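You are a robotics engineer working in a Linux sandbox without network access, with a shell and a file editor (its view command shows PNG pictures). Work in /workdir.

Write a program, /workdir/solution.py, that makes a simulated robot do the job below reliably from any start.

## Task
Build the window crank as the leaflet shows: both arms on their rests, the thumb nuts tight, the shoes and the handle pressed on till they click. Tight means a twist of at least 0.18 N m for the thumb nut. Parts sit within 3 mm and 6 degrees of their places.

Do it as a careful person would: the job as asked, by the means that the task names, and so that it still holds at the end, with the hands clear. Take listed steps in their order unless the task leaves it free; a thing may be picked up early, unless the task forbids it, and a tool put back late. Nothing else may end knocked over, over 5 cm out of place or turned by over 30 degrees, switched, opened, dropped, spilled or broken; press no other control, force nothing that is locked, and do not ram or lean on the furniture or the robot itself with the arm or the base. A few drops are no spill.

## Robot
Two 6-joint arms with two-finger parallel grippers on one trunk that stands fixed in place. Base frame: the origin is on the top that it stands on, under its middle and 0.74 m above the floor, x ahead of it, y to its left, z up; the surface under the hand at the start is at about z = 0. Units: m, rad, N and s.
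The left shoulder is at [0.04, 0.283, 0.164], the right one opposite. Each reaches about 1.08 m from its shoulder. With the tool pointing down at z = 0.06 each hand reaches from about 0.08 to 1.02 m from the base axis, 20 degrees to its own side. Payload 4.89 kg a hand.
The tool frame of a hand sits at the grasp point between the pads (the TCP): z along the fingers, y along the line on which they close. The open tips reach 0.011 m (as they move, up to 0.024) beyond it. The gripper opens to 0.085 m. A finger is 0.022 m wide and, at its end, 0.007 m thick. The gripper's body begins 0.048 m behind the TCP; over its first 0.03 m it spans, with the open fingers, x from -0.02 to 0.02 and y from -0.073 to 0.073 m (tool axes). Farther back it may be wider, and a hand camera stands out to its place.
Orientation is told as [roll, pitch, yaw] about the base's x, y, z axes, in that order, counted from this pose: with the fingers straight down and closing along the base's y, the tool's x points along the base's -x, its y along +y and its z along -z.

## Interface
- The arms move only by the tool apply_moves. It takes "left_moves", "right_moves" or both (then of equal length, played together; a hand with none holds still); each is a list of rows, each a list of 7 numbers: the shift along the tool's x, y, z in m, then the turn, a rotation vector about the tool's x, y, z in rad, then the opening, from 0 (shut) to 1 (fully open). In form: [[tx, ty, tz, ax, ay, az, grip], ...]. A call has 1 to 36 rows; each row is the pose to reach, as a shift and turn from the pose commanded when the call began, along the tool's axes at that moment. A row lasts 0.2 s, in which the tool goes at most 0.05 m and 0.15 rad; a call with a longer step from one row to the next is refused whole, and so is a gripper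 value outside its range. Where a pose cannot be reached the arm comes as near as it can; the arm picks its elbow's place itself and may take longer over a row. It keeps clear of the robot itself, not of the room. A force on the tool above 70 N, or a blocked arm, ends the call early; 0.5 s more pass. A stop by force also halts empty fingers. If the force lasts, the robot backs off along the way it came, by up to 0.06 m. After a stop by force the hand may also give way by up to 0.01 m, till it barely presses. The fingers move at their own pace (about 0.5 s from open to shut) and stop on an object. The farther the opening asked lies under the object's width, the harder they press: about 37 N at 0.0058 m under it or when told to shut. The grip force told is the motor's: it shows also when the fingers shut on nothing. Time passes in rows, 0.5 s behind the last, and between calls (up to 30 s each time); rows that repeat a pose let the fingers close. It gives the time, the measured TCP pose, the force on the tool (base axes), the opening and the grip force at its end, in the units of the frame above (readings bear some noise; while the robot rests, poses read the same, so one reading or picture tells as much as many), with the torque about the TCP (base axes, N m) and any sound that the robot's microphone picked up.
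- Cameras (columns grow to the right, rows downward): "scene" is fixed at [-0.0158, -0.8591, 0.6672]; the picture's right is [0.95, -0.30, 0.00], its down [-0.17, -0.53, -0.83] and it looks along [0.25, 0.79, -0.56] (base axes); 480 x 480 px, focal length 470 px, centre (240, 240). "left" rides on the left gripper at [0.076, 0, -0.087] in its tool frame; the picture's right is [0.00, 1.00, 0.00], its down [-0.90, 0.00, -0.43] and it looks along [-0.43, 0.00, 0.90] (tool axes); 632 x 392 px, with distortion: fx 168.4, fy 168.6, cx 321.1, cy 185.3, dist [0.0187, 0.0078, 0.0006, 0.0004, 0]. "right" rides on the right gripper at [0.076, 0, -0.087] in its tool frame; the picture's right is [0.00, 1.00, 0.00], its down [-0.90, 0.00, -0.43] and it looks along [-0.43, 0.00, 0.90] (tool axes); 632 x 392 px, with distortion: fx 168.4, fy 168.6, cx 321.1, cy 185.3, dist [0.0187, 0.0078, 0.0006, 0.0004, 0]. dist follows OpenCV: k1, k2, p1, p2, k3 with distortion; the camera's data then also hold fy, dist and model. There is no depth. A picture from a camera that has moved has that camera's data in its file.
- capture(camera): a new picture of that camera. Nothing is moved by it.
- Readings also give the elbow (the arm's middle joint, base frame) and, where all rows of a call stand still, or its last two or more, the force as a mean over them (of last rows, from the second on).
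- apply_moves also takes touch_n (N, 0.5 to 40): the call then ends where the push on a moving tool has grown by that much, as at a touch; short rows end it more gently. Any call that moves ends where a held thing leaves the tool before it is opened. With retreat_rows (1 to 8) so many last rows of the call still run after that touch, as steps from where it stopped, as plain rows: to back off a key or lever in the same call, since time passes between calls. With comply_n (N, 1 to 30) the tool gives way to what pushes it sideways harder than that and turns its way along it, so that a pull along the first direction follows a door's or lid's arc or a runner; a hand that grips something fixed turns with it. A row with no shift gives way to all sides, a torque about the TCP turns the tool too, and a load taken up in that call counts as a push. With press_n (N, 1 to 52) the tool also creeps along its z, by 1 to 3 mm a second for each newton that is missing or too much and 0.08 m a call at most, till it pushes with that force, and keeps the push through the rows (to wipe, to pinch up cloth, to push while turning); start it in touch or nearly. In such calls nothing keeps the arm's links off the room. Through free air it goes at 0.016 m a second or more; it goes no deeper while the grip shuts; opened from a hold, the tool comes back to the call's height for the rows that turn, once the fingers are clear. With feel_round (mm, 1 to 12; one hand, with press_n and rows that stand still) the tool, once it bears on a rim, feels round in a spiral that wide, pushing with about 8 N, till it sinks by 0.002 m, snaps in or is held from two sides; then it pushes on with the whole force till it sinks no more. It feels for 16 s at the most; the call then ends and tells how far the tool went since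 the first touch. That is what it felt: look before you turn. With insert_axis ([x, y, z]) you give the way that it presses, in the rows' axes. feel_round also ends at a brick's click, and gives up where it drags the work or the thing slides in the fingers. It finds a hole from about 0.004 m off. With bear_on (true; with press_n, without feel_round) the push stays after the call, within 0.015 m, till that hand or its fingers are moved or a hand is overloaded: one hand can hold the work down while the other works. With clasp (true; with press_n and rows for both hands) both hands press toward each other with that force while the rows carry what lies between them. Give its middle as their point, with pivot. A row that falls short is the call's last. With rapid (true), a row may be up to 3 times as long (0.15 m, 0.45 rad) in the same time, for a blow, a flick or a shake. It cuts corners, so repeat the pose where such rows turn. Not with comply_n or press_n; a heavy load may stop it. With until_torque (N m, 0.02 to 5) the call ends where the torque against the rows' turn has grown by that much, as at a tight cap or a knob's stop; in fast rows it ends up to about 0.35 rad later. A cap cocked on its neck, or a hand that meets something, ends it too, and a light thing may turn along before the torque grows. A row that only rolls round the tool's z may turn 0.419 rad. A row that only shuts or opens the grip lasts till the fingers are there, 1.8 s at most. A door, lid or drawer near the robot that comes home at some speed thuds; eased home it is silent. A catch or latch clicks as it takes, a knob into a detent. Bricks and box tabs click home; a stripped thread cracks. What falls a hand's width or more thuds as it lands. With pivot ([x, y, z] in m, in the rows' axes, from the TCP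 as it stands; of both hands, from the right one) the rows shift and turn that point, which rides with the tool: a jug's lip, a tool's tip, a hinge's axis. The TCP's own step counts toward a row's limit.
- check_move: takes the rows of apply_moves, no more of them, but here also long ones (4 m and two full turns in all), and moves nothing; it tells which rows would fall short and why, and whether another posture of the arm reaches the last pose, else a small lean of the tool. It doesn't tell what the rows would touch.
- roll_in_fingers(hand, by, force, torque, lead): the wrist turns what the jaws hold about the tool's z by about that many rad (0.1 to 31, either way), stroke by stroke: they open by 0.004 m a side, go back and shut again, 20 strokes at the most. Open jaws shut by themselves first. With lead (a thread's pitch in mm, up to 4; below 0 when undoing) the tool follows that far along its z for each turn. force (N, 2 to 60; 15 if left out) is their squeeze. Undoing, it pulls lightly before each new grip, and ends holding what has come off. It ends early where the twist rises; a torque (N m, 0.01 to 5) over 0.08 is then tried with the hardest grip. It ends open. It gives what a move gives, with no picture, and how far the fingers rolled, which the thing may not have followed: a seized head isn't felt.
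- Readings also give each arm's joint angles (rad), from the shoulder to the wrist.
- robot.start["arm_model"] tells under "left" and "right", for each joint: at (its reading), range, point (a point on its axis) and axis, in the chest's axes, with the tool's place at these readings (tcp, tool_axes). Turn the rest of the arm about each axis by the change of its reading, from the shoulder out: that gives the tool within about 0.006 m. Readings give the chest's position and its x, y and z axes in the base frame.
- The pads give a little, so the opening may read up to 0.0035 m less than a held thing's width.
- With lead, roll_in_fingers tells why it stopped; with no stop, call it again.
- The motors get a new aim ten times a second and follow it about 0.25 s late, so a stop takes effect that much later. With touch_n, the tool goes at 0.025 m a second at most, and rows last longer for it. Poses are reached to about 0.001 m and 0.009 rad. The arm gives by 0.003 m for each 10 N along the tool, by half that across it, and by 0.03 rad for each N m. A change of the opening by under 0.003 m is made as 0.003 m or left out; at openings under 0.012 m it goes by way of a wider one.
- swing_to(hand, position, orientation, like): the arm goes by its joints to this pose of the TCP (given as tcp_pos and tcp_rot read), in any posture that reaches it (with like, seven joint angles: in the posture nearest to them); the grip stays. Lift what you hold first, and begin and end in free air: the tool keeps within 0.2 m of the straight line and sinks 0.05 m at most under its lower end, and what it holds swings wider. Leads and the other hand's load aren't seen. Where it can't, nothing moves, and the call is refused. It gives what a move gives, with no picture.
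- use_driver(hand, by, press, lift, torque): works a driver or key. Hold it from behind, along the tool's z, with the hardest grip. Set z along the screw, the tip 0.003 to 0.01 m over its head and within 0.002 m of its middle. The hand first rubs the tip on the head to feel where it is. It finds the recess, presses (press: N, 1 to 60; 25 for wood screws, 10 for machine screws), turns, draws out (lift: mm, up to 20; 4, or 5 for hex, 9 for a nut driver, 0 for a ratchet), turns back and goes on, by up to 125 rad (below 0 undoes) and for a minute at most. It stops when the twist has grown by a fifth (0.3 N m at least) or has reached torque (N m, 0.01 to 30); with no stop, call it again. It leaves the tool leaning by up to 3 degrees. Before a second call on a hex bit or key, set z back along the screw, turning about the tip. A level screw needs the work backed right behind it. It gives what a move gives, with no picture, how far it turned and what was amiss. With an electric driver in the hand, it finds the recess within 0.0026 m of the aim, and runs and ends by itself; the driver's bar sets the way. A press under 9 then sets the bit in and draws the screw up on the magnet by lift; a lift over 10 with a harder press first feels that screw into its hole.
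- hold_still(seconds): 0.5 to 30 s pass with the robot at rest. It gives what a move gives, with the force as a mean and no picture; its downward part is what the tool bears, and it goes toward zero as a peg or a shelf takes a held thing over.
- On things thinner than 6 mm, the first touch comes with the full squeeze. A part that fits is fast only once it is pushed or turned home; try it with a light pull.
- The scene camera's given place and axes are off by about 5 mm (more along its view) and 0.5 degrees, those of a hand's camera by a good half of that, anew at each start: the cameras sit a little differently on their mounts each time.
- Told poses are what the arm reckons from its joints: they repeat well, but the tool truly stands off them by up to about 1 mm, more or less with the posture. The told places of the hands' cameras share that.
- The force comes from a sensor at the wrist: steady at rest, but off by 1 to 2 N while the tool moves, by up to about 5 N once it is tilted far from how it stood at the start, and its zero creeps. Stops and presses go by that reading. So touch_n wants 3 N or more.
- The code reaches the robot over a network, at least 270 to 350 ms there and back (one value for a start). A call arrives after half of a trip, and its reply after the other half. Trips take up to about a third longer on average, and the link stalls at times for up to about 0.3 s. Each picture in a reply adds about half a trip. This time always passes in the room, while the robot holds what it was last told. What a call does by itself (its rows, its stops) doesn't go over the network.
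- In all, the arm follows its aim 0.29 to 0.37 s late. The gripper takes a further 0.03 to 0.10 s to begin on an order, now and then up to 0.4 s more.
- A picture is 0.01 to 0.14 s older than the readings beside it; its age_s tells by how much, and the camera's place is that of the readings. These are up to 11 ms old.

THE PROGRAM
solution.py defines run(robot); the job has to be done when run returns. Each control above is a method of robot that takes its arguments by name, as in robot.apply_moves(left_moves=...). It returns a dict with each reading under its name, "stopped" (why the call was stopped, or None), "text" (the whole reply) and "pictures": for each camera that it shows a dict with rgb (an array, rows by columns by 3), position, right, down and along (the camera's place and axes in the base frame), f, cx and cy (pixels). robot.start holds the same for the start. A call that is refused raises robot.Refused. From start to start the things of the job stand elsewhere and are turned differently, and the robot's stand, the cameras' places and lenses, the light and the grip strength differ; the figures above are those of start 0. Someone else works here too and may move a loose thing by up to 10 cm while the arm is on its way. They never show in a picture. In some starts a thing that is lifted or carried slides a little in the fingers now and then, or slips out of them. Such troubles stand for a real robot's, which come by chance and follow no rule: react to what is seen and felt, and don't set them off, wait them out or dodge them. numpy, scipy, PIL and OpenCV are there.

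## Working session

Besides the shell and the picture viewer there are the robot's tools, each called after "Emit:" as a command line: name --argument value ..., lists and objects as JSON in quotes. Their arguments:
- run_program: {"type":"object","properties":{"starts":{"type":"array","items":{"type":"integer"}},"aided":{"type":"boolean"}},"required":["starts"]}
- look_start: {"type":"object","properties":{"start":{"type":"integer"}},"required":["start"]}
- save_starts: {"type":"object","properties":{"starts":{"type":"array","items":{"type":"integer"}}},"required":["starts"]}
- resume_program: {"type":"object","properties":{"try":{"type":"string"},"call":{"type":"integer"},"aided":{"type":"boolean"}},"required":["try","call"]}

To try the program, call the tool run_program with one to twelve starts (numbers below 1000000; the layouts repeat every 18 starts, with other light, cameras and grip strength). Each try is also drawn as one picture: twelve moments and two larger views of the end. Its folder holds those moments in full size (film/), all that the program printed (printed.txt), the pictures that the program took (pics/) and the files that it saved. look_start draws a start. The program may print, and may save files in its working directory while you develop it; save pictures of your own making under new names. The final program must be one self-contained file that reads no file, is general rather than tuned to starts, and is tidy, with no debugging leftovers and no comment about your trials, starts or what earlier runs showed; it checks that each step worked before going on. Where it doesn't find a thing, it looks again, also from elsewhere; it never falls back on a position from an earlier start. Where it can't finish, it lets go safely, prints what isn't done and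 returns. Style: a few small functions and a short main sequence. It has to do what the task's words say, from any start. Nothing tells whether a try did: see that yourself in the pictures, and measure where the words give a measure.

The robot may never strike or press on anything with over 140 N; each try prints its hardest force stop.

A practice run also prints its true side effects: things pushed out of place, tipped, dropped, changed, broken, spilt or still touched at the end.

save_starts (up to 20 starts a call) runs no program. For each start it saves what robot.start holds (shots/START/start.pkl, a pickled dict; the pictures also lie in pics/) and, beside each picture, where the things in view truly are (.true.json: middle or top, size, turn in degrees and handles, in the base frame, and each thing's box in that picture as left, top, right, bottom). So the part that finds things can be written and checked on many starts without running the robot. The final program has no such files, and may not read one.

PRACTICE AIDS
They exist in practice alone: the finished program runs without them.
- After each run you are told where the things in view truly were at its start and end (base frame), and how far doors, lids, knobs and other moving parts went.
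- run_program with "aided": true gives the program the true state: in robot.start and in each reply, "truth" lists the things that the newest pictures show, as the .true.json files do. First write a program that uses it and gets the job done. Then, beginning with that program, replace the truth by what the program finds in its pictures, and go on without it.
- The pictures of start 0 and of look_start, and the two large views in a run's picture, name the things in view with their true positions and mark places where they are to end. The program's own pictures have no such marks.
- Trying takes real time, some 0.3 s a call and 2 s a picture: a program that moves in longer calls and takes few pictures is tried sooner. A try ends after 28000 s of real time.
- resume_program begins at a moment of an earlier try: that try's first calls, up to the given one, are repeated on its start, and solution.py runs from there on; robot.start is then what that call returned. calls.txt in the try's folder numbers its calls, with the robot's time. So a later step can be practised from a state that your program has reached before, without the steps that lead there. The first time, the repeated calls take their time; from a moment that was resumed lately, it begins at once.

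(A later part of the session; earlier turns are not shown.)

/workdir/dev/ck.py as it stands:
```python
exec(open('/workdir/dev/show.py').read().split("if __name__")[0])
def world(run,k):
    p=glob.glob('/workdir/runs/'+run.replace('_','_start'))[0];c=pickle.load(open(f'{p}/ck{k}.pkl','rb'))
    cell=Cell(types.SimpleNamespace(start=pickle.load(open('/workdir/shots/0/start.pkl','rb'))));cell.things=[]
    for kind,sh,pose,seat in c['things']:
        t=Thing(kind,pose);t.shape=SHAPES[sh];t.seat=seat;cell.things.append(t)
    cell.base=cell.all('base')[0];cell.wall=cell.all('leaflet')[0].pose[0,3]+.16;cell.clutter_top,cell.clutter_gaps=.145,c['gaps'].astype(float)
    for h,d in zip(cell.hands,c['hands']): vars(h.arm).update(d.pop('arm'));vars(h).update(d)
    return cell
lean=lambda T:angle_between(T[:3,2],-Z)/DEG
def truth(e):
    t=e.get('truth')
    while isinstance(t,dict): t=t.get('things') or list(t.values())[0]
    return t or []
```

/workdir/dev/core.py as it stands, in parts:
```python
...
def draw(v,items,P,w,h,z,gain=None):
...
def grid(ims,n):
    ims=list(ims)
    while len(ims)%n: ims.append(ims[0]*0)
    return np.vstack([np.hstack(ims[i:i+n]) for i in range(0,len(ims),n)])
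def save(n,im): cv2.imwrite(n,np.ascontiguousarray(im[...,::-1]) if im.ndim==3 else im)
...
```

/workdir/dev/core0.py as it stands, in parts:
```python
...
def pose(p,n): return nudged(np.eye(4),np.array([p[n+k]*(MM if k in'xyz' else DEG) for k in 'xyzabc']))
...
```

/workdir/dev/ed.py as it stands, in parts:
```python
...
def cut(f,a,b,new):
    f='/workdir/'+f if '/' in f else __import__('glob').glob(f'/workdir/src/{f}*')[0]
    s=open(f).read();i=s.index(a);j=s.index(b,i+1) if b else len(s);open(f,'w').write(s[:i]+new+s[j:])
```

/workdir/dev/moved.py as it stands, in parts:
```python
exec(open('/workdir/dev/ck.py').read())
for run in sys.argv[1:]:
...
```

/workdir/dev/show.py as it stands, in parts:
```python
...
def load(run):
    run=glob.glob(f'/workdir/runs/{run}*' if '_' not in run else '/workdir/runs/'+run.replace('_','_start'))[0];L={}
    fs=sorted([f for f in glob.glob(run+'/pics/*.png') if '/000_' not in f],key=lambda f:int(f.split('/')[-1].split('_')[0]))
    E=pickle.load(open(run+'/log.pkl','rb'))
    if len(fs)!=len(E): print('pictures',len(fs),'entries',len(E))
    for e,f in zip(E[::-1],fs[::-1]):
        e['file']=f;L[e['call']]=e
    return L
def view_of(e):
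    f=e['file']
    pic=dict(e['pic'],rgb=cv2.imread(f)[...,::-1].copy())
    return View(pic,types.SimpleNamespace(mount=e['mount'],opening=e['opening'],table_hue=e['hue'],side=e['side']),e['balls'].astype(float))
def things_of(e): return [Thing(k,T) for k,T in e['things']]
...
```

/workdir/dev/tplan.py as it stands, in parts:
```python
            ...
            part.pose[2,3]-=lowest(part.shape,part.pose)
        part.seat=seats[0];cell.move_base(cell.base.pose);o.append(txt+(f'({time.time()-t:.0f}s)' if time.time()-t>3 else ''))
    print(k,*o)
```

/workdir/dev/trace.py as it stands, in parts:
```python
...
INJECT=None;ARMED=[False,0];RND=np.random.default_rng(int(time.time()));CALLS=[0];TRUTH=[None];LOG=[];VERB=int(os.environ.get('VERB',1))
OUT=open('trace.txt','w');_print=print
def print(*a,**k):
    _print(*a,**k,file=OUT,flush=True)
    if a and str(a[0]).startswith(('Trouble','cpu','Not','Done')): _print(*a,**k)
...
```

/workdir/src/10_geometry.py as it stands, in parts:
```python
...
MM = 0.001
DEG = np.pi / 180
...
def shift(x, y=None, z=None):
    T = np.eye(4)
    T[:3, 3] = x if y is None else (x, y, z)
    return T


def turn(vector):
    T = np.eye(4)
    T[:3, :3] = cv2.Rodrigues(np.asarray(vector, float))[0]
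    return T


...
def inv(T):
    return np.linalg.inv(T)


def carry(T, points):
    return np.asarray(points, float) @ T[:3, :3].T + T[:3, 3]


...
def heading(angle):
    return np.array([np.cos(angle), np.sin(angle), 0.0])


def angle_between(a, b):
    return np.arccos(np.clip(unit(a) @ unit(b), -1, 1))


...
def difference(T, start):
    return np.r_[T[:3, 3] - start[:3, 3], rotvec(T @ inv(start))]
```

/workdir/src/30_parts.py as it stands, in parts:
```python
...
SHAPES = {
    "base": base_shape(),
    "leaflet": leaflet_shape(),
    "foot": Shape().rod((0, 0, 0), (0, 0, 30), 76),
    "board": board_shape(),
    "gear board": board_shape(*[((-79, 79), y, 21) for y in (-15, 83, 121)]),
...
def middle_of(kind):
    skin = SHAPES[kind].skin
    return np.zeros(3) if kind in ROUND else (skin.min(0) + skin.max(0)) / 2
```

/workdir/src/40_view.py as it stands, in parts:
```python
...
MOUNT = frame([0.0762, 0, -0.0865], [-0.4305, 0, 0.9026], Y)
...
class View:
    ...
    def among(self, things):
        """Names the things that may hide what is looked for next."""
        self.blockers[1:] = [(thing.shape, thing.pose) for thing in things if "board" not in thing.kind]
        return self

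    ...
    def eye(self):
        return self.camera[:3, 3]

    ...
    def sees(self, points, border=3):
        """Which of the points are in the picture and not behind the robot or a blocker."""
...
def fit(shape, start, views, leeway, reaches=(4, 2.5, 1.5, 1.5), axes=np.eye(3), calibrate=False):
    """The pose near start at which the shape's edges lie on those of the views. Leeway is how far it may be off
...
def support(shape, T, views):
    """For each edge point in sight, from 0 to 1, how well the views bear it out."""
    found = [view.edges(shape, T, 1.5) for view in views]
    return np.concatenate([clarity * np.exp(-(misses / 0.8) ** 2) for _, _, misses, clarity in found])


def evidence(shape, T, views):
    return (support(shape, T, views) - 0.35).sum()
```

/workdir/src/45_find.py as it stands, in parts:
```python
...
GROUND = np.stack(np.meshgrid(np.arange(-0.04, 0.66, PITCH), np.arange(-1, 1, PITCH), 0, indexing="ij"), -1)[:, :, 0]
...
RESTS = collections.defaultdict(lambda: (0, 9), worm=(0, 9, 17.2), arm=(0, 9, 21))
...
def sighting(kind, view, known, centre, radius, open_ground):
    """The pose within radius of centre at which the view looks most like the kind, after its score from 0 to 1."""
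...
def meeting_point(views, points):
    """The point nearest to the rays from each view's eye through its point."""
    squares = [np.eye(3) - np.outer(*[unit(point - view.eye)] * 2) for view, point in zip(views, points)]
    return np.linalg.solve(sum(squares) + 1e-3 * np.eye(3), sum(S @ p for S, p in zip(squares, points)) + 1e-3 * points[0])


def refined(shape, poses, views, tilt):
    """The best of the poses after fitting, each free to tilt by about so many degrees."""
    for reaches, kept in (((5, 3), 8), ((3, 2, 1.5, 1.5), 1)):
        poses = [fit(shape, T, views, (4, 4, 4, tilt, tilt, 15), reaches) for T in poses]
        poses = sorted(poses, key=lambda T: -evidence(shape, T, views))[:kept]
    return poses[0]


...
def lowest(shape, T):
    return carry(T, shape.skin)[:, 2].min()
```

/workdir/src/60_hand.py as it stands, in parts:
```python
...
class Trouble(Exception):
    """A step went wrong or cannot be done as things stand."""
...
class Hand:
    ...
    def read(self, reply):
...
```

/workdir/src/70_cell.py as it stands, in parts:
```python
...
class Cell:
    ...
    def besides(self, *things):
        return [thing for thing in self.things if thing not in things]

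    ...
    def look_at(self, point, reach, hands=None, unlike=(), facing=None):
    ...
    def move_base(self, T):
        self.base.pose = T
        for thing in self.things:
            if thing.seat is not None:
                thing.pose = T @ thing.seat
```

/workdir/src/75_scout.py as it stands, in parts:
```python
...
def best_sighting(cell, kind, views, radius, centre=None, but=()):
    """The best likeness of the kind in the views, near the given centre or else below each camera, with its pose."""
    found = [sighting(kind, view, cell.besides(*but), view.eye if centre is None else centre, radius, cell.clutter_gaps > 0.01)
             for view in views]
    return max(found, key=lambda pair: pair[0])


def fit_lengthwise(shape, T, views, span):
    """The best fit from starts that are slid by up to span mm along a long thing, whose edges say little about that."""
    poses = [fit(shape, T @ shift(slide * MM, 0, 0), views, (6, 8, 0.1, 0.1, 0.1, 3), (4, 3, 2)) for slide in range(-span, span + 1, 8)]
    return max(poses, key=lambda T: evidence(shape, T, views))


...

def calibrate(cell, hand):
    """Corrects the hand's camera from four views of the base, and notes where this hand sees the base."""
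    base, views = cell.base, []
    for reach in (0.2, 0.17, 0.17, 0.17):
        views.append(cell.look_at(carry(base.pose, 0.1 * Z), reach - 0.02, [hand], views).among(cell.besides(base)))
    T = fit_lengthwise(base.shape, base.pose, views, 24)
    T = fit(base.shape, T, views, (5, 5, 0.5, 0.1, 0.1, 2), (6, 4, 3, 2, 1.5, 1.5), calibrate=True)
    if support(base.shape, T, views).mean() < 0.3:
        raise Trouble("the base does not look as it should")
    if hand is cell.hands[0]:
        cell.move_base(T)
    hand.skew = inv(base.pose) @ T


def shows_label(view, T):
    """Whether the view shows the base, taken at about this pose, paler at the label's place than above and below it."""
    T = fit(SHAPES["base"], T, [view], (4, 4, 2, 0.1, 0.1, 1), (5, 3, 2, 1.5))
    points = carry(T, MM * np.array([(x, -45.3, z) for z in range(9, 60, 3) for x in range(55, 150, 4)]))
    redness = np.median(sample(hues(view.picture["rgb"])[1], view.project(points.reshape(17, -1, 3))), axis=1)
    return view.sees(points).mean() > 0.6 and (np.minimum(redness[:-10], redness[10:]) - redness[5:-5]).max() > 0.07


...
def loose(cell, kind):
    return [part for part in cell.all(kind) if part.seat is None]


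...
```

View /tmp/a.png

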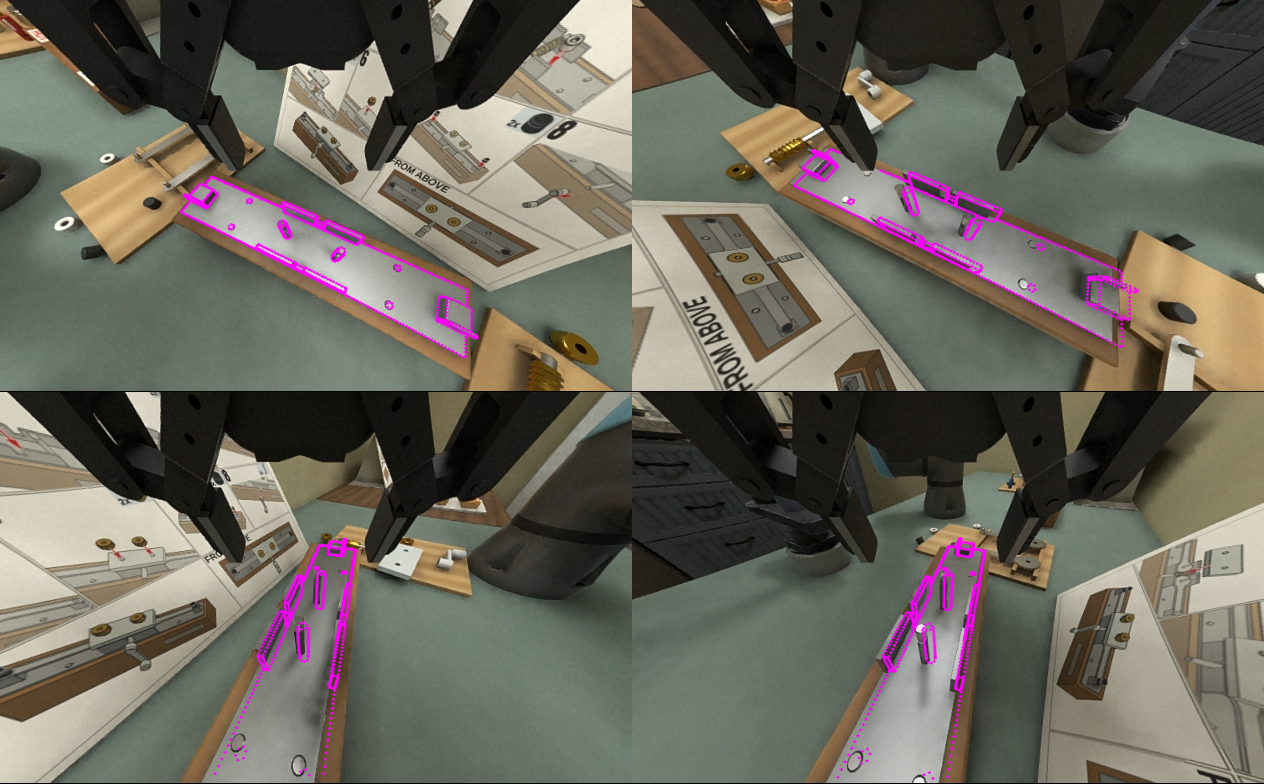

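```bash
cd /workdir && python3 - <<'E'
exec(open('dev/ed.py').read())
cut('75','def calibrate(cell, hand):','def shows_label','''def fit_with_camera(shape, start, views):
    """The shape's pose as the views show it, once the mount of their camera has been corrected to suit them."""
    hand, found = views[0].hand, []
    for x, y in itertools.product((0, -4 * MM, 4 * MM), repeat=2):
        hand.mount = MOUNT @ shift(x, y, 0)
        T = fit_lengthwise(shape, start, views, 16)
        T = fit(shape, T, views, (5, 5, 0.5, 0.1, 0.1, 2), (6, 5, 4, 3, 2, 1.5, 1.5), calibrate=True)
        found.append((evidence(shape, T, views), T, hand.mount))
    _, T, hand.mount = max(found, key=lambda result: result[0])
    return T


def calibrate(cell, hand):
    """Corrects the hand's camera from four views of the base, and notes where this hand sees the base."""
    base, views = cell.base, []
    for reach in (0.18, 0.15, 0.15, 0.15):
        views.append(cell.look_at(carry(base.pose, 0.1 * Z), reach, [hand], views).among(cell.besides(base)))
    T = fit_with_camera(base.shape, base.pose, views)
    if support(base.shape, T, views).mean() < 0.35:
        raise Trouble("the base does not look as it should")
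    if hand is cell.hands[0]:
        cell.move_base(T)
    hand.skew = inv(base.pose) @ T


''')
E
cat dev/ed.py; cat > dev/tcal.py <<'E'
exec(open('/workdir/dev/ck.py').read())
S=[1e3,1e3,1e3,57,57,57]
for p in sorted(glob.glob('/workdir/runs/02[59]_*/ck1.pkl')):
    run=p.split('/')[-2].replace('start','');L=load(run);cell=world(run,1);sh=SHAPES['base'];cs=sorted(L)
    k1=pickle.load(open(p,'rb'))['calls']
    cs=[c for c in cs if c<=k1 and np.linalg.norm(L[c]['pose'][:2,3]-cell.base.pose[:2,3])<.09 and L[c]['pose'][2,3]<.26]
    for h in cell.hands:
        mine=[c for c in cs if L[c]['side']==h.side][-4:]
        vs=[view_of(L[c]) for c in mine]
        for v in vs: v.hand=vs[0].hand
        H=vs[0].hand;t=time.time()
        start=[T for k,T in L[mine[0]]['things'] if k=='base'][0]
        T=fit_with_camera(sh,start,vs)
        print(run,h.side[0],len(vs),[f"{support(sh,T,[v]).mean():.2f}" for v in vs],difference(H.mount,h.mount)*S,(difference(T,start)*S)[[0,1,5]],f"{time.time()-t:.0f}s")
E
./py dev/tcal.py
```

```text
def sub(f,a,b,n=None):
    f='/workdir/'+f if '/' in f else __import__('glob').glob(f'/workdir/src/{f}*')[0]
    s=open(f).read();assert a in s,(f,a);assert n or s.count(a)==1,('many',f,a);open(f,'w').write(s.replace(a,b))
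def cut(f,a,b,new):
    f='/workdir/'+f if '/' in f else __import__('glob').glob(f'/workdir/src/{f}*')[0]
    s=open(f).read();i=s.index(a);j=s.index(b,i+1) if b else len(s);open(f,'w').write(s[:i]+new+s[j:])
025_60 l 4 ['0.57', '0.69', '0.48', '0.46'] [ 0. -0.  0. -0. -0. -0.] [ 0.  -4.8 -0.1] 7s
025_60 r 4 ['0.65', '0.57', '0.60', '0.49'] [ 0.  -0.   0.1 -0.  -0.  -0. ] [0.2 0.  0.9] 8s
025_61 l 4 ['0.62', '0.56', '0.43', '0.41'] [ 0.   0.   0.  -0.  -0.   0.1] [-0.7 -4.6 -0.9] 8s
025_61 r 4 ['0.62', '0.58', '0.43', '0.56'] [-0.  -0.  -0.1 -0.   0.  -0. ] [ 0.7 -0.2  0.2] 8s
025_62 l 4 ['0.65', '0.67', '0.53', '0.53'] [-0.   0.  -0.1  0.   0.  -0. ] [ 1.4  5.  -1.5] 8s
025_62 r 4 ['0.61', '0.54', '0.58', '0.47'] [-0.  -0.1  0.1 -0.   0.  -0.1] [-1.3  0.3  0.5] 8s
025_63 l 4 ['0.61', '0.56', '0.49', '0.45'] [-0.1  0.1 -0.1  0.   0.   0. ] [-2.  -0.9 -0.2] 8s
025_63 r 4 ['0.50', '0.48', '0.50', '0.54'] [ 0.  -0.1  0.2  0.  -0.  -0.2] [-0.3  0.4  0.1] 8s
025_64 l 4 ['0.54', '0.67', '0.45', '0.46'] [ 0.  -0.1  0.  -0.  -0.  -0. ] [-1.6 -2.1  0.9] 8s
025_64 r 4 ['0.52', '0.59', '0.59', '0.47'] [-0.1 -0.  -0.2 -0.   0.   0. ] [-0.2 -1.2  0.5] 8s
025_65 l 4 ['0.53', '0.51', '0.38', '0.35'] [ 0.   0.  -0.1 -0.  -0.   0.1] [-1.5  1.1 -1. ] 8s
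025_65 r 4 ['0.58', '0.58', '0.47', '0.59'] [-0.   0.  -0.2  0.   0.  -0. ] [ 0.  -0.2  0.6] 8s
025_66 l 4 ['0.60', '0.60', '0.55', '0.54'] [-0.  0. -0. -0.  0.  0.] [ 0.2 -0.7  0.3] 7s
025_66 r 4 ['0.50', '0.54', '0.53', '0.50'] [ 0.   0.   0.1 -0.  -0.   0. ] [-0.3 -0.8 -0.1] 7s
025_68 l 4 ['0.62', '0.63', '0.45', '0.47'] [-0.1  0.2  0.1  0.   0.1  0. ] [  3.3 -16.9  -0.6] 7s
025_68 r 4 ['0.48', '0.51', '0.51', '0.40'] [-0.3 -0.5  0.3 -0.1  0.1 -0.1] [  1.6 -14.3   0.5] 8s
025_69 l 4 ['0.73', '0.58', '0.48', '0.48'] [-0.   0.  -0.1 -0.   0.   0. ] [ 1.4 -4.4  0.3] 8s
025_69 r 4 ['0.55', '0.55', '0.60', '0.44'] [ 0.  -0.   0.1 -0.  -0.   0. ] [ 0.7  0.2 -0.1] 8s
025_70 l 4 ['0.59', '0.71', '0.50', '0.53'] [ 0. -0.  0. -0. -0.  0.] [-1.1 -4.8 -0.5] 8s
025_70 r 4 ['0.64', '0.58', '0.59', '0.48'] [-0.  0. -0.  0. -0.  0.] [1.1 1.1 0.9] 8s
029_79 l 4 ['0.66', '0.63', '0.51', '0.51'] [ 0.1 -0.1  0.1 -0.  -0.  -0. ] [-0.7  3.7 -1.2] 8s
029_79 r 4 ['0.59', '0.60', '0.50', '0.61'] [ 0.  -0.   0.2 -0.  -0.  -0. ] [0.8 1.1 0.7] 8s
029_80 l 4 ['0.64', '0.61', '0.51', '0.50'] [-0.  0. -0.  0.  0. -0.] [-2.4  3.8 -0.4] 8s
029_80 r 4 ['0.55', '0.55', '0.42', '0.50'] [ 0.1  0.   0.2  0.  -0.  -0. ] [0.2 0.7 0.6] 7s
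029_82 l 4 ['0.59', '0.60', '0.48', '0.46'] [ 0.2  0.2  0.2  0.  -0.   0.2] [-2.4 -0.4 -0.1] 8s
029_82 r 4 ['0.52', '0.57', '0.56', '0.45'] [ 0.  0.  0.  0. -0.  0.] [-0.3  1.3  0.3] 8s
029_83 l 4 ['0.61', '0.59', '0.50', '0.45'] [-0.1 -0.  -0.1 -0.   0.  -0. ] [ 0.1  2.3 -1. ] 8s
029_83 r 4 ['0.53', '0.58', '0.61', '0.49'] [ 0.  0. -0. -0.  0.  0.] [-0.9  0.8  0.6] 8s
029_84 l 4 ['0.52', '0.59', '0.52', '0.52'] [-0. -0. -0. -0.  0. -0.] [ 2.8 -3.6  0.8] 7s
029_84 r 4 ['0.59', '0.48', '0.52', '0.43'] [-0.   0.  -0.1  0.   0.  -0. ] [ 0.  -0.3  0.5] 8s
029_85 l 4 ['0.62', '0.73', '0.49', '0.52'] [ 0.  -0.   0.1  0.   0.  -0. ] [ 1.5 -1.3 -0.1] 8s
029_85 r 4 ['0.60', '0.58', '0.61', '0.63'] [-0.1  0.1 -0.1  0.   0.  -0. ] [-0.5  1.2  0.4] 8s
029_86 l 4 ['0.66', '0.68', '0.51', '0.51'] [ 0.  0. -0.  0. -0.  0.] [ 2.4 -4.9 -0.2] 8s
029_86 r 4 ['0.55', '0.58', '0.41', '0.61'] [ 0. -0.  0. -0. -0. -0.] [1.5 0.5 0.8] 8s
029_87 l 4 ['0.61', '0.58', '0.55', '0.63'] [ 2.4 -4.6  0.4 -0.2 -0.2 -0.2] [-0.1 -5.7  0.2] 7s
029_87 r 4 ['0.54', '0.54', '0.42', '0.59'] [ 0.1  0.1  0.3  0.1 -0.  -0. ] [ 0. -3.  0.] 7s
029_88 l 4 ['0.54', '0.69', '0.44', '0.45'] [ 0. -0.  0. -0. -0.  0.] [ 2.6 -1.9 -0. ] 8s
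029_88 r 4 ['0.64', '0.54', '0.41', '0.54'] [-0.   0.  -0.1  0.   0.  -0. ] [ 0.4 -0.8  0.9] 8s
029_89 l 4 ['0.56', '0.55', '0.60', '0.61'] [ 0.1 -0.   0.1  0.  -0.  -0. ] [-1.4  1.9  0.5] 8s
029_89 r 4 ['0.53', '0.51', '0.55', '0.51'] [-0.1  0.1 -0.2  0.   0.   0. ] [ 0.  -0.4  0.1] 8s
```

```bash
cd /workdir && sed -i 's/T = fit_lengthwise(shape, start, views, 16)/T = fit_lengthwise(shape, start, views, 24)/' src/75_scout.py && cat > /tmp/m.py <<'E'
exec(open('/workdir/dev/ck.py').read())
L=load('029_80');cell=world('029_80',3)
cs=[c for c in sorted(L) if 138<c<175 or 345<c<370]
part=[p for p in loose(cell,'bushing')][0]
for c in cs:
    e=L[c];v=view_of(e)
    print(c,e['side'],e['pose'][:3,3]*1e3,f"lean{lean(e['pose']):.0f}",[f"{best_sighting(cell,'bushing',[v],r,np.array([.169,.406,.011]),[part])[0]:.2f}" for r in(.03,.15)],v.sees(np.array([[.169,.406,.011]])))
save('/tmp/a.png',grid([draw(view_of(L[c]),[],[.169,.406,.011],316,196,2) for c in cs[:2]+cs[-5:-1]],2))
E
./py /tmp/m.py
```

```text
144 right [175.8 405.9  59.1] lean40 ['0.18', '0.21'] [ True]
151 left [259.4 373.  167.9] lean20 ['0.79', '0.79'] [ True]
157 right [174.7 405.6  60.1] lean40 ['0.17', '0.21'] [ True]
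163 left [259.7 373.3 167.9] lean20 ['0.80', '0.80'] [ True]
169 right [174.7 405.6  59.9] lean40 ['0.18', '0.21'] [ True]
348 left [208.6 390.7  79. ] lean40 ['0.24', '0.24'] [ True]
351 left [258.9 372.6 166.9] lean20 ['0.78', '0.78'] [ True]
357 right [184.1 399.7  88.9] lean20 ['0.77', '0.77'] [ True]
362 right [184.9 312.  106.9] lean40 ['0.69', '0.69'] [ True]
365 right [211.  406.5  76.6] lean40 ['0.22', '0.23'] [ True]
```

View /tmp/a.png

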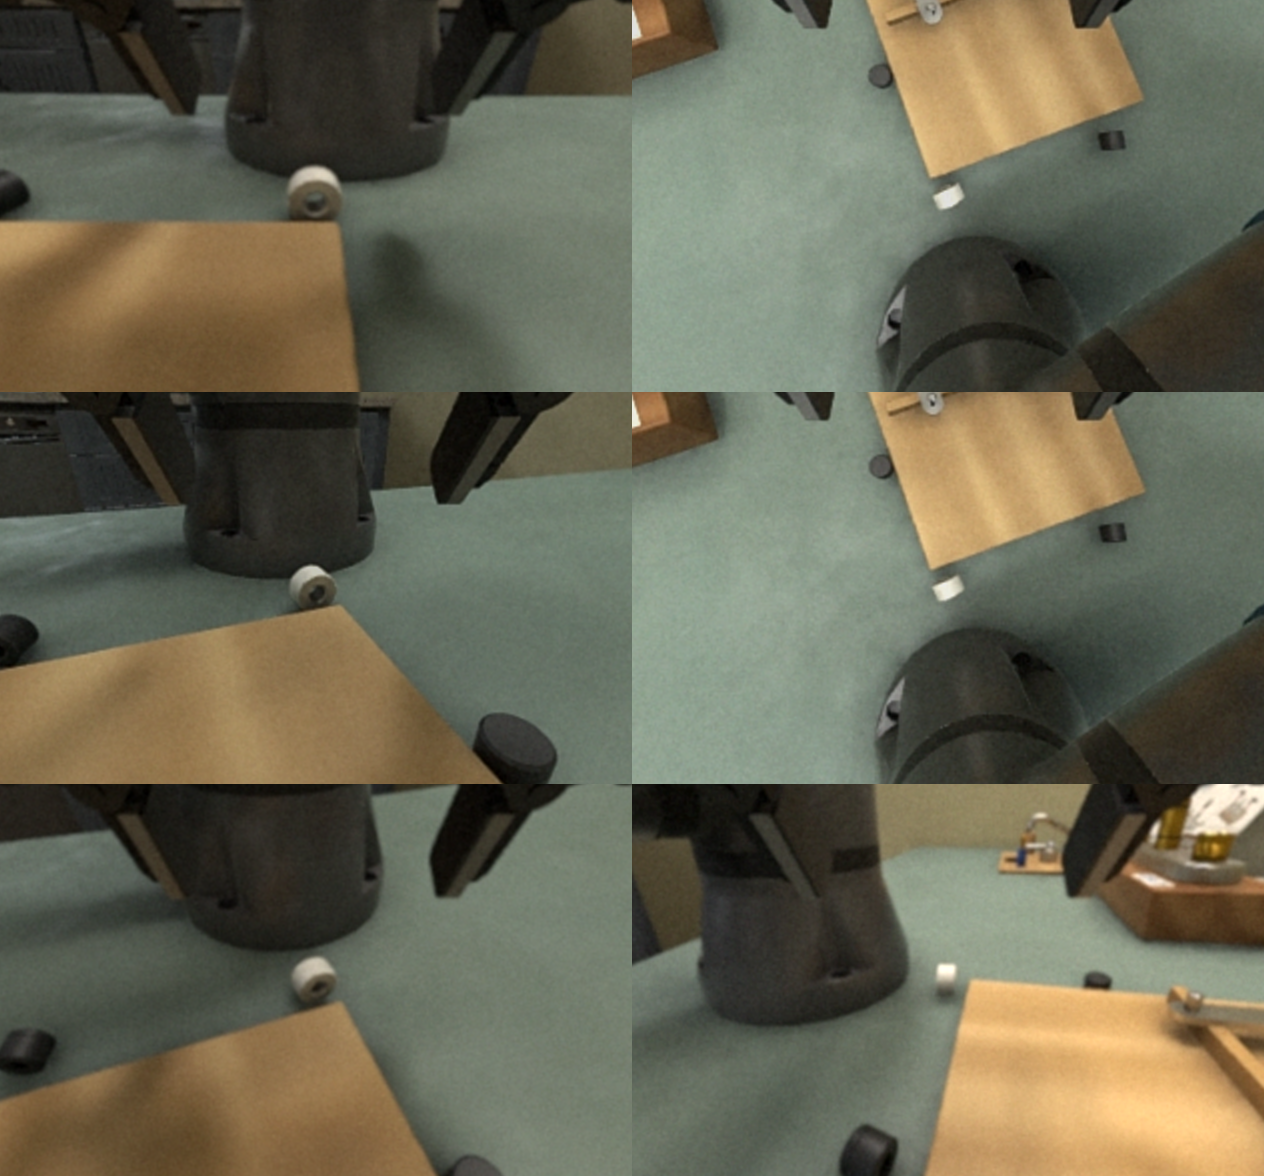

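```bash
cd /workdir && ./tr 029_84 7 90 180
```

```text
== step 7 at call 270
thumb nut on
 #277 inspect nut True [ 441.4 -170.8 11.6] tilt0 3s ERR[ 0.4 4.2 -4.5] t90/0
 plan nut 0s right cost0.3 lean0/0 goal[416.5 62.3 110.7] tilt0
 #283 refit nut d[-0.9 -1.1 0.1] r[ 0. 0 -0.] s0.31 ERR[-0.4 3.1 -4.4] t90/0
 #287 refit nut held d[-0.4 -0.7 0. ] r[0 0.1 0. ] s0.16 ERR[-3.4 -1.2 4.4] t90/0
 #288 picked o25.3
 #291 refit base d[ 0.5 -0.1 0.4] r[0 0 0.1] s0.45 ERR[ 0.6 0.5 -0.4] t0/0
 #291 HOLD nut x-1 d[-0.5 1. -0.1] r[-0.1 2.9 0. ] ev-21>12 ERR[-3.4 0 3.9] t90/3 0s
 #297 apply r {t5} p[415. 60.1 141.3] f[0.2 0.6 0.8] o25.3 r8 touch
 #298 apply r {p8, f4} p[414.9 61.1 141.2] f[-2.3 -3. 9.6] o25.3 went: [-0.0004, 0.0007, -0.0001]
 entered 13.1
Trouble: the nut does not sit on its stud's end
 #300 HOLD nut x-1 d[ 0.3 -0.1 0.4] r[ 0. 0.3 0 ] ev-5>9 ERR[-3.7 0.3 4.9] t87/0 0s
 #315 inspect nut True [ 440.4 -172.4 11.1] tilt0 3s ERR[ 0.4 2.6 -5. ] t90/0
 plan nut 0s right cost0.3 lean0/0 goal[416.5 62. 111.1] tilt0
 #319 refit nut d[-0.2 0.9 0.1] r[0 0 -0.] s0.26 ERR[ 0.2 3.5 -5. ] t90/0
 #323 refit nut held d[-0.8 0.8 0. ] r[0 0.1 0. ] s0.20 ERR[-4.3 0.6 5. ] t90/0
 #324 picked o24.8
 #327 refit base d[ 0.1 -0.4 0.4] r[0 0 0.1] s0.47 ERR[ 0.2 0 0 ] t0/0
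 #327 HOLD nut x-1 d[ 0.2 -0.6 0.3] r[ 0. 3. -0.] ev-11>10 ERR[-4.1 0.4 4.6] t90/3 0s
 #333 apply r {t5} p[415.4 60. 140.5] f[0.3 0.3 0.1] o24.8 r10 touch
 #334 apply r {p8, f4} p[415.9 60.4 140.4] f[-4.1 0.2 9.2] o24.8 went: [0.0004, 0.0004, 0.0]
 entered 11.6
Trouble: the nut does not sit on its stud's end
 #336 HOLD nut x-1 d[-0.2 -0.1 0 ] r[0 -0.1 0. ] ev5>7 ERR[-4.7 -0.1 4.9] t87/1 0s
 #351 inspect nut True [ 440.3 -171.8 11.5] tilt0 2s ERR[ 0.3 3.2 -4.6] t90/0
 plan nut 0s right cost0.3 lean0/0 goal[416.6 61.9 111.4] tilt0
 #355 refit nut d[ 1. -1.8 0. ] r[0 0. -0.] s0.32 ERR[ 1.2 1.4 -4.6] t90/0
 #359 refit nut held d[-2.3 -0.1 0. ] r[0 0 -0.] s0.21 ERR[-3.6 -0.7 4.6] t90/0
 #360 picked o26.9
 #363 refit base d[ 0.1 -0.4 0.3] r[0 0 -0.] s0.46 ERR[ 0.3 0 0.2] t0/0
 #363 HOLD nut x-3 d[-0.4 -0.3 -0.5] r[ 0.1 0.8 0 ] ev-11>-6 ERR[-4.4 -0.8 3.9] t90/1 0s
 #369 apply r {t5} p[414.3 59.3 141.3] f[0.2 0.5 0.6] o26.9 r9 touch
 #370 apply r {p8, f4} p[414.2 59.8 140.2] f[-0.2 -3.2 9.2] o25.3 went: [-0.0002, 0.0007, -0.0011]
 entered 11.7
Trouble: the nut does not sit on its stud's end
 #372 HOLD nut x-2 d[0.6 0.6 0.5] r[0 1.5 0. ] ev-19>13 ERR[-4.5 0.3 4.9] t91/1 0s
 #387 inspect nut True [ 442.3 -175.9 11.3] tilt0 2s ERR[-0.7 3.1 -4.8] t90/0
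 plan nut 0s left cost0.3 lean0/0 goal[416.7 61.8 111.5] tilt0
 #394 refit nut d[-0.4 1. 0.1] r[0 0 0.] s0.50 ERR[-1.1 4.1 -4.7] t90/0
 #398 refit nut held d[0. 0. 0.] r[0. 0. 0.] s0.00 ERR[ 4.2 0 4.6] t90/0
 #399 picked o25.3
 #402 refit base d[-0.4 -0.3 -0.1] r[0 0 -0.1] s0.55 ERR[-0.1 0.3 -0.4] t0/0
 #402 HOLD nut x-1 d[-1. 0.8 -0.4] r[-0.1 2.7 0. ] ev-30>-2 ERR[3.1 0.4 3.8] t90/3 0s
 #408 apply l {t5} p[414.3 62.2 141.4] f[-1.1 0.2 1.1] o25.3 r7 touch
 #409 apply l {p8, f4} p[414.4 63. 141.3] f[-2.6 -2.7 10.3] o25.3 went: [-0.0003, 0.0008, -0.0001]
 entered 13.2
Trouble: the nut does not sit on its stud's end
 #411 HOLD nut x-2 d[-0.4 0.1 0.3] r[-0.1 0.7 0. ] ev-9>-6 ERR[2.6 0.4 4.7] t92/1 0s
 #429 inspect nut True [ 441.2 -173.5 13.2] tilt180 5s ERR[-0.8 4.5 3.3] t90/180
 plan nut 1s right cost11.0 lean45/45 goal[ 310. -118.6 13.3] tilt90
 #436 refit nut d[-0.2 -0.1 0.1] r[0 0. -0.] s0.25 ERR[-0.9 4.5 3.4] t90/180
 #440 refit nut held d[ 0.4 0.5 0 ] r[0 0.1 -0.5] s0.20 ERR[6.1 0.8 0.8] t90/180
 #441 picked o25.3
 #454 inspect nut True [ 310.2 -119.4 5. ] tilt180 2s ERR[ 0.2 0.6 -0.9] t180/180
 plan nut 0s left cost12.9 lean45/45 goal[ 310. -118.6 17.6] tilt90
 #460 refit nut d[-0.2 1.2 0. ] r[0. 0. 0.] s0.52 ERR[0 1.8 -0.9] t180/180
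 #464 refit nut held d[-0.4 0.3 0 ] r[ 0. 0. -0.2] s0.41 ERR[ 1.7 -0.2 -0.8] t180/180
 #465 picked o26.0
 #480 inspect nut True [ 313. -117.8 12.7] tilt89 5s ERR[ 0. 1.1 -0.4] t90/89
 plan nut 0s right cost3.7 lean29/45 goal[ 310. -118.6 13.3] tilt15
 #487 refit nut d[ 0. -0.9 0 ] r[0 0 0.2] s0.65 ERR[ 0. 0.2 -0.4] t90/89
 #491 refit nut held d[-0.3 -0.2 0 ] r[ 0. 0.1 -0.5] s0.41 ERR[-0.7 -0.3 0.2] t90/89
 #492 picked o25.3
Trouble: there is no clear way for the right hand
 #496 HOLD nut x-0 d[ 0.4 -0.2 0.4] r[-0.1 0.1 0.2] ev-6>20 ERR[ 0.1 -0.4 0.1] t61/60 0s
 #514 inspect nut True [ 287.3 -118.2 12.6] tilt90 5s ERR[ 0.3 -0.3 -0.4] t90/90
 plan nut 0s right cost2.5 lean45/45 goal[ 280. -119.4 13.3] tilt0
 #518 refit nut d[-0.1 0.1 0. ] r[0 0 0.6] s0.48 ERR[ 0.2 -0.2 -0.4] t90/90
 #522 refit nut held d[0 -0.2 0 ] r[ 0. -0.4 -0.7] s0.35 ERR[-0.2 -0.5 0.4] t90/90
 #523 picked o25.5
 #535 inspect nut True [ 281.4 -117.9 10.8] tilt0 2s ERR[ 0.4 0.1 -1.3] t0/0
 plan nut 0s right cost0.3 lean0/0 goal[416.8 61.6 111.2] tilt0
 #539 refit nut d[-0.3 0. 0.1] r[ 0. 0 0.] s0.60 ERR[ 0.2 0.2 -1.2] t0/0
 #543 refit nut held d[-0.7 0.1 0. ] r[-0.1 0. 0 ] s0.54 ERR[-0.9 0.1 1.2] t1/0
 #544 picked o25.3
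 #547 refit base d[-0.2 0.5 0.3] r[0 0 0.1] s0.46 ERR[ 0.3 0.6 -0.1] t0/0
 #547 HOLD nut x-1 d[-0.2 0.1 0.2] r[0 0.6 0 ] ev34>39 ERR[-0.3 0.3 1.2] t1/1 0s
 #553 apply r {t5} p[415.5 60.4 136.2] f[-0.2 0.4 0. ] o25.3 r13 touch
 entered 6.9
 #554 roll_ r {} p[415.7 61.2 132. ] f[0.8 0.2 0. ] o38.4 fingers rolled: 18.5 | strokes: 7
 #555 roll_ r {} p[415.9 61.4 130.6] f[0.8 0. 0. ] o38.4 fingers rolled: 15.708 | strokes: 6
 #556 roll_ r {} p[415.7 61.4 129.3] f[0.5 0.9 0.3] o38.4 fingers rolled: 3.56 | strokes: 4 | stopped: the twist at the wrist rose to the torque asked for
 #559 refit base d[-1. -0.8 0. ] r[0 0 0.3] s0.51 ERR[ 0.3 0.8 -0.1] t0/0
 sits nut [-0.6 0.1 -4.9] [0.4 0.2 0. ] 0.72
 #563 refit base d[-0.3 0.2 -0.1] r[0 0 -0.] s0.59 ERR[-0.1 1. -0.2] t0/0
 sits nut [-0.1 -0.1 -4. ] [ 0.4 -0.8 0 ] 0.67
== step 8 at call 563
thumb nut on
```

```bash
cd /workdir && cat > /tmp/m.py <<'E'
exec(open('/workdir/dev/ck.py').read())
L=load('029_84');cs=sorted(L)
ims=[]
for c in (277,315,351,387):
    i=cs.index(c)
    for k in cs[i-1:i+1]:
        e=L[k];ims.append(draw(view_of(e),[],[.441,-.175,.016],64,64,5))
ims+=[draw(view_of(L[c]),[],carry(L[c]['pose'],[0,0,.015]),64,64,5) for c in (283,287,291,547)]
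save('/tmp/a.png',grid(ims,4))
E
./py /tmp/m.py; cat dev/tmeasure.py
```

```text
exec(open('/workdir/dev/core.py').read())
ims=[]
for s in map(int,sys.argv[1:]):
    d=data(s);o=[];t0=time.time()
    for t in d['truth']:
        kind=NAMES.get(t['name']);vs=d['views']((t['name'],tuple(t['centre'])))
        if len(vs)<2 or (os.environ.get('K') and kind not in os.environ['K']): continue
        c=np.array(t['centre']);S=[sighting(kind,v,[],c,.03,np.ones(GROUND.shape[:2],bool)) for v in vs]
        if min(x[0] for x in S)<.3: o.append(f'{kind[:3]} MISS {S[0][0]:.2f} {S[1][0]:.2f}|');continue
        T=measure(kind,vs,[x[1] for x in S]);sh=SHAPES[kind]
        m=carry(T,middle_of(kind) if kind!='nut' else [0,0,-.003]);tilt=angle_between(T[:3,2],Z)/DEG
        tt=t['tilt'] if kind not in('worm','handle') else 0
        e=min(abs(tilt-tt),abs(180-tilt-tt)) if kind in('bushing','handle') else abs(tilt-tt)
        if kind=='worm': e=abs(90-angle_between(T[:3,1],Z)/DEG)
        sup=support(sh,T,vs).mean();sep=angle_between(c-vs[0].eye,c-vs[1].eye)/DEG
        bad=e>5 or np.linalg.norm(m-c)>.0035 or sup<.3
        o.append(f"{'*' if bad else ''}{kind[0]}{tt} {tilt:.0f} {sup:.2f}"+(f" e{e:.0f},{np.linalg.norm(m-c)*1e3:.1f},{sup:.2f},s{sep:.0f}" if bad else '')+"|")
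        if bad:
            for v in vs:
                w=50 if kind in ROUND else 170;im=draw(v,[(sh,T)],c,w,w,170/w);cv2.putText(im,f'{s} {kind} {tt} {tilt:.0f}',(2,12),0,.4,(255,255,0));ims.append(im)
    print(s,*o,round(time.time()-t0))
if ims: save('/tmp/a%s.png'%sys.argv[1],grid(ims,8))
```

View /tmp/a.png

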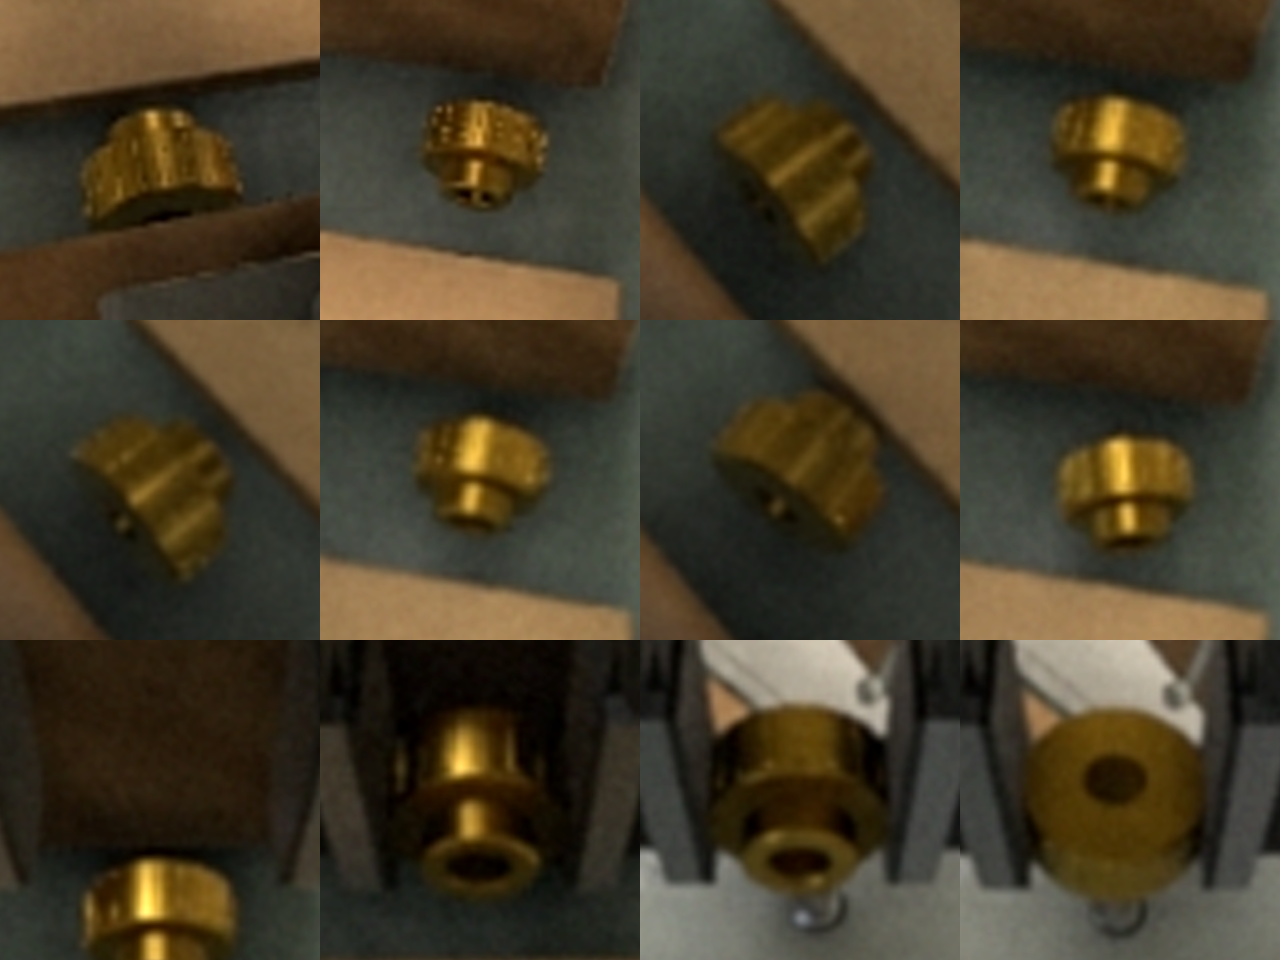

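```bash
cd /workdir && ls -d runs/*/log.pkl | cut -d/ -f2 | tr '\n' ' '; du -sh runs; df -h /workdir | tail -1; cat > dev/mkinsp.py <<'E'
# collects all inspections with truth: views, sightings
exec(open('/workdir/dev/ck.py').read())
out=[]
for p in sorted(glob.glob('/workdir/runs/0*/log.pkl')):
    run=p.split('/')[-2].replace('start','')
    if int(run[:3])<int(sys.argv[1]): continue
    try: L=load(run)
    except Exception as e: continue
    cs=sorted(L)
    for m in re.finditer(r'#(\d+) inspect (\w+) True',open(p.replace('log.pkl','trace.txt')).read()):
        c,kind=int(m[1]),m[2]
        if c not in L or not truth(L[c]): continue
        i=cs.index(c);T=[T for k,T in L[c]['fits'] if k==kind][-1];mid=carry(T,middle_of(kind))
        tr=[t for t in truth(L[c]) if kind in t['name'] and 'board' not in t['name']]
        if not tr: continue
        t=min(tr,key=lambda t:np.linalg.norm(t['centre']-mid))
        es=[L[k] for k in cs[i-1:i+1]]
        out.append(dict(run=run,call=c,kind=kind,T=T,truth=t,es=[{k:v for k,v in e.items() if k!='truth'} for e in es]))
pickle.dump(out,open('/workdir/dev/insp.pkl','wb'));print(len(out),collections.Counter((o['kind'],round(o['truth']['tilt']/10)*10) for o in out))
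E
./py dev/mkinsp.py 20
```

```text
006_start0 009_start2 010_start2 011_start2 012_start2 013_start2 014_start2 015_start2 016_start2 017_start2 018_start2 019_start2 020_start2 021_start36 021_start43 022_start36 022_start39 022_start41 022_start43 023_start54 023_start55 023_start56 023_start57 023_start58 023_start59 024_start58 025_start60 025_start61 025_start62 025_start63 025_start64 025_start65 025_start66 025_start67 025_start68 025_start69 025_start70 025_start71 026_start70 027_start70 028_start70 029_start79 029_start80 029_start82 029_start83 029_start84 029_start85 029_start86 029_start87 029_start88 029_start89 2.6G	runs
/dev/vda        252G  4.1G   78G   6% /
pictures 20 entries 19Traceback (most recent call last):
  File "/workdir/dev/mkinsp.py", line 10, in <module>
    for m in re.finditer(r'#(\d+) inspect (\w+) True',open(p.replace('log.pkl','trace.txt')).read()):
                                                      ~~~~^^^^^^^^^^^^^^^^^^^^^^^^^^^^^^^^^^
FileNotFoundError: [Errno 2] No such file or directory: '/workdir/runs/020_start2/trace.txt'
```

```bash
cd /workdir && ./py dev/mkinsp.py 22 | tail -1; cat > dev/tinsp.py <<'E'
exec(open('/workdir/dev/ck.py').read())
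D=pickle.load(open('/workdir/dev/insp.pkl','rb'))
def prep(o):
    kind=o['kind'];mid=carry(o['T'],middle_of(kind));vs=[view_of(e) for e in o['es']];vs[0].hand=vs[1].hand
    th=things_of(o['es'][-1]);me=min([t for t in th if t.kind==kind],key=lambda t:np.linalg.norm(t.middle-mid));th.remove(me)
    S=[sighting(kind,v,th,mid,.03,np.ones(GROUND.shape[:2],bool)) for v in vs]
    return [v.among(th) for v in vs],[s[1] for s in S]
def err(o,T):
    kind=o['kind'];t=o['truth'];tilt=angle_between(T[:3,2],Z)/DEG;tt=t['tilt'];sk=SHAPES[kind].skin
    e=min(abs(tilt-tt),abs(180-tilt-tt)) if kind=='bushing' else abs(tilt-tt)
    if kind in('worm','handle'): e=abs(abs(90-angle_between(T[:3,1],Z)/DEG)-abs(90-tt))
    return e,np.linalg.norm(carry(T,(sk.min(0)+sk.max(0))/2)-t['centre'])*1e3
if __name__=='__main__' and len(sys.argv)<2:
    for i,o in enumerate(D):
        e,d=err(o,o['T'])
        if e>5 or d>3.5: print(i,o['run'],o['call'],o['kind'],o['truth']['tilt'],f"{angle_between(o['T'][:3,2],Z)/DEG:.0f} e{e:.0f} d{d:.1f}")
E
./py dev/tinsp.py
```

```text
Traceback (most recent call last):
  File "/workdir/dev/mkinsp.py", line 10, in <module>
    for m in re.finditer(r'#(\d+) inspect (\w+) True',open(p.replace('log.pkl','trace.txt')).read()):
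                                                      ~~~~^^^^^^^^^^^^^^^^^^^^^^^^^^^^^^^^^^
FileNotFoundError: [Errno 2] No such file or directory: '/workdir/runs/022_start36/trace.txt'
Traceback (most recent call last):
  File "/workdir/dev/tinsp.py", line 2, in <module>
    D=pickle.load(open('/workdir/dev/insp.pkl','rb'))
                  ~~~~^^^^^^^^^^^^^^^^^^^^^^^^^^^^^^
FileNotFoundError: [Errno 2] No such file or directory: '/workdir/dev/insp.pkl'
```

```bash
cd /workdir && sed -i "s/open(p.replace('log.pkl','trace.txt')).read()/open((glob.glob(p.replace('log.pkl','trace.txt'))+[p.replace('log.pkl','printed.txt')])[0]).read()/" dev/mkinsp.py && ./py dev/mkinsp.py 22 | tail -1;./py dev/tinsp.py
```

```text
346 Counter({('bushing', 0): 51, ('nut', 0): 50, ('shoe', 0): 47, ('arm', 0): 44, ('handle', 90): 37, ('worm', 90): 30, ('cover', 0): 27, ('nut', 90): 11, ('shoe', 90): 8, ('bushing', 90): 6, ('bushing', 40): 5, ('handle', 20): 5, ('nut', 10): 4, ('nut', 50): 4, ('bushing', 180): 3, ('cover', 20): 3, ('shoe', 180): 3, ('nut', 180): 2, ('shoe', 40): 2, ('cover', 10): 2, ('nut', 60): 1, ('bushing', 30): 1})
56 023_57 260 shoe 86 93 e7 d1.3
72 023_58 263 nut 180 0 e180 d1.1
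113 025_60 340 shoe 86 24 e62 d0.9
174 025_66 115 bushing 0 98 e82 d252.8
189 025_69 348 shoe 38 32 e6 d0.8
221 029_82 162 bushing 90 91 e1 d6.8
253 029_84 277 nut 90 0 e90 d6.2
254 029_84 315 nut 90 0 e90 d5.7
255 029_84 351 nut 90 0 e90 d5.6
256 029_84 387 nut 90 0 e90 d5.7
257 029_84 429 nut 90 180 e90 d5.7
282 029_85 571 handle 17 0 e73 d17.1
283 029_85 577 handle 17 0 e73 d8.0
284 029_85 597 handle 17 0 e73 d8.3
285 029_85 617 handle 17 0 e73 d8.0
286 029_85 633 handle 17 0 e73 d8.0
304 029_87 116 bushing 0 0 e0 d4.8
309 029_87 268 cover 0 0 e0 d4.1
310 029_87 297 cover 0 0 e0 d4.8
311 029_87 327 nut 0 0 e0 d3.7
313 029_87 392 nut 0 0 e0 d4.3
```

```bash
cd /workdir && cat > /tmp/m.py <<'E'
__name__='x';exec(open('/workdir/dev/tinsp.py').read())
for i in (113,253,254,255,256,257,221,72):
    o=D[i];views,sighted=prep(o);kind=o['kind'];shape,middle = SHAPES[kind], middle_of(kind)
    centre = shift(meeting_point(views, [carry(T, middle) for T in sighted]))
    lies = [turn(np.pi * X), np.eye(4)]
    levels = [refined(shape, [centre @ lie], views, 0.01) for lie in lies]
    levels = [shift(0, 0, rest * MM - lowest(shape, T)) @ T for T in levels for rest in RESTS[kind]]
    level = max((fit(shape, T, views, (3, 3, 0.3, 0.01, 0.01, 5)) for T in levels), key=lambda T: evidence(shape, T, views))
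    turns = [turn(tilt * DEG * heading(a)) for tilt in (25, 55, 90, 125, 155) for a in np.arange(0, 360, 30) * DEG]
    leaning = refined(shape, [centre @ R for R in turns], views, 15)
    best=max((fit(shape,shift(o['truth']['centre'])@turn(o['truth']['tilt']*DEG*heading(a))@shift(0,0,.003*(kind=='nut')),views,(2,2,2,10,10,10)) for a in np.arange(0,360,15)*DEG),key=lambda T:evidence(shape,T,views))
    print(i,kind,(centre[:3,3]-o['truth']['centre'])*1e3,*[f"| t{angle_between(T[:3,2],Z)/DEG:.0f} ev{evidence(shape,T,views):.0f} n{len(support(shape,T,views))} s{support(shape,T,views).mean():.2f} low{lowest(shape,T)*1e3:.1f}" for T in (level,leaning,best)])
E
./py /tmp/m.py
```

```text
113 shoe [-0.2  0.1 -2.2] | t0 ev9 n208 s0.39 low-0.1 | t92 ev57 n210 s0.62 low-0.9 | t92 ev58 n210 s0.63 low-0.5
253 nut [1.3 1.1 6.8] | t0 ev8 n247 s0.38 low0.2 | t43 ev22 n310 s0.42 low2.5 | t91 ev76 n315 s0.59 low-0.0
254 nut [-0.5  0.7  6.7] | t0 ev-26 n328 s0.27 low-0.3 | t23 ev-9 n317 s0.32 low0.8 | t90 ev38 n401 s0.45 low0.6
255 nut [-0.5  0.7  6.7] | t0 ev-21 n328 s0.29 low0.1 | t22 ev-23 n329 s0.28 low4.3 | t90 ev43 n400 s0.46 low0.2
256 nut [-1.2  1.9  4.4] | t0 ev-20 n328 s0.29 low-0.1 | t22 ev-9 n322 s0.32 low2.0 | t90 ev64 n401 s0.51 low1.2
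257 nut [-0.6  5.1 -6. ] | t180 ev-0 n423 s0.35 low8.9 | t88 ev26 n358 s0.42 low-2.3 | t91 ev63 n425 s0.50 low1.8
221 bushing [-0.  -2.2  7.7] | t0 ev-44 n312 s0.21 low8.8 | t27 ev-4 n273 s0.34 low2.5 | t90 ev56 n313 s0.53 low-0.1
72 nut [-0.8 -1.6 -0.9] | t180 ev63 n433 s0.50 low-0.3 | t3 ev77 n327 s0.59 low-6.9 | t173 ev71 n430 s0.52 low-1.6
```

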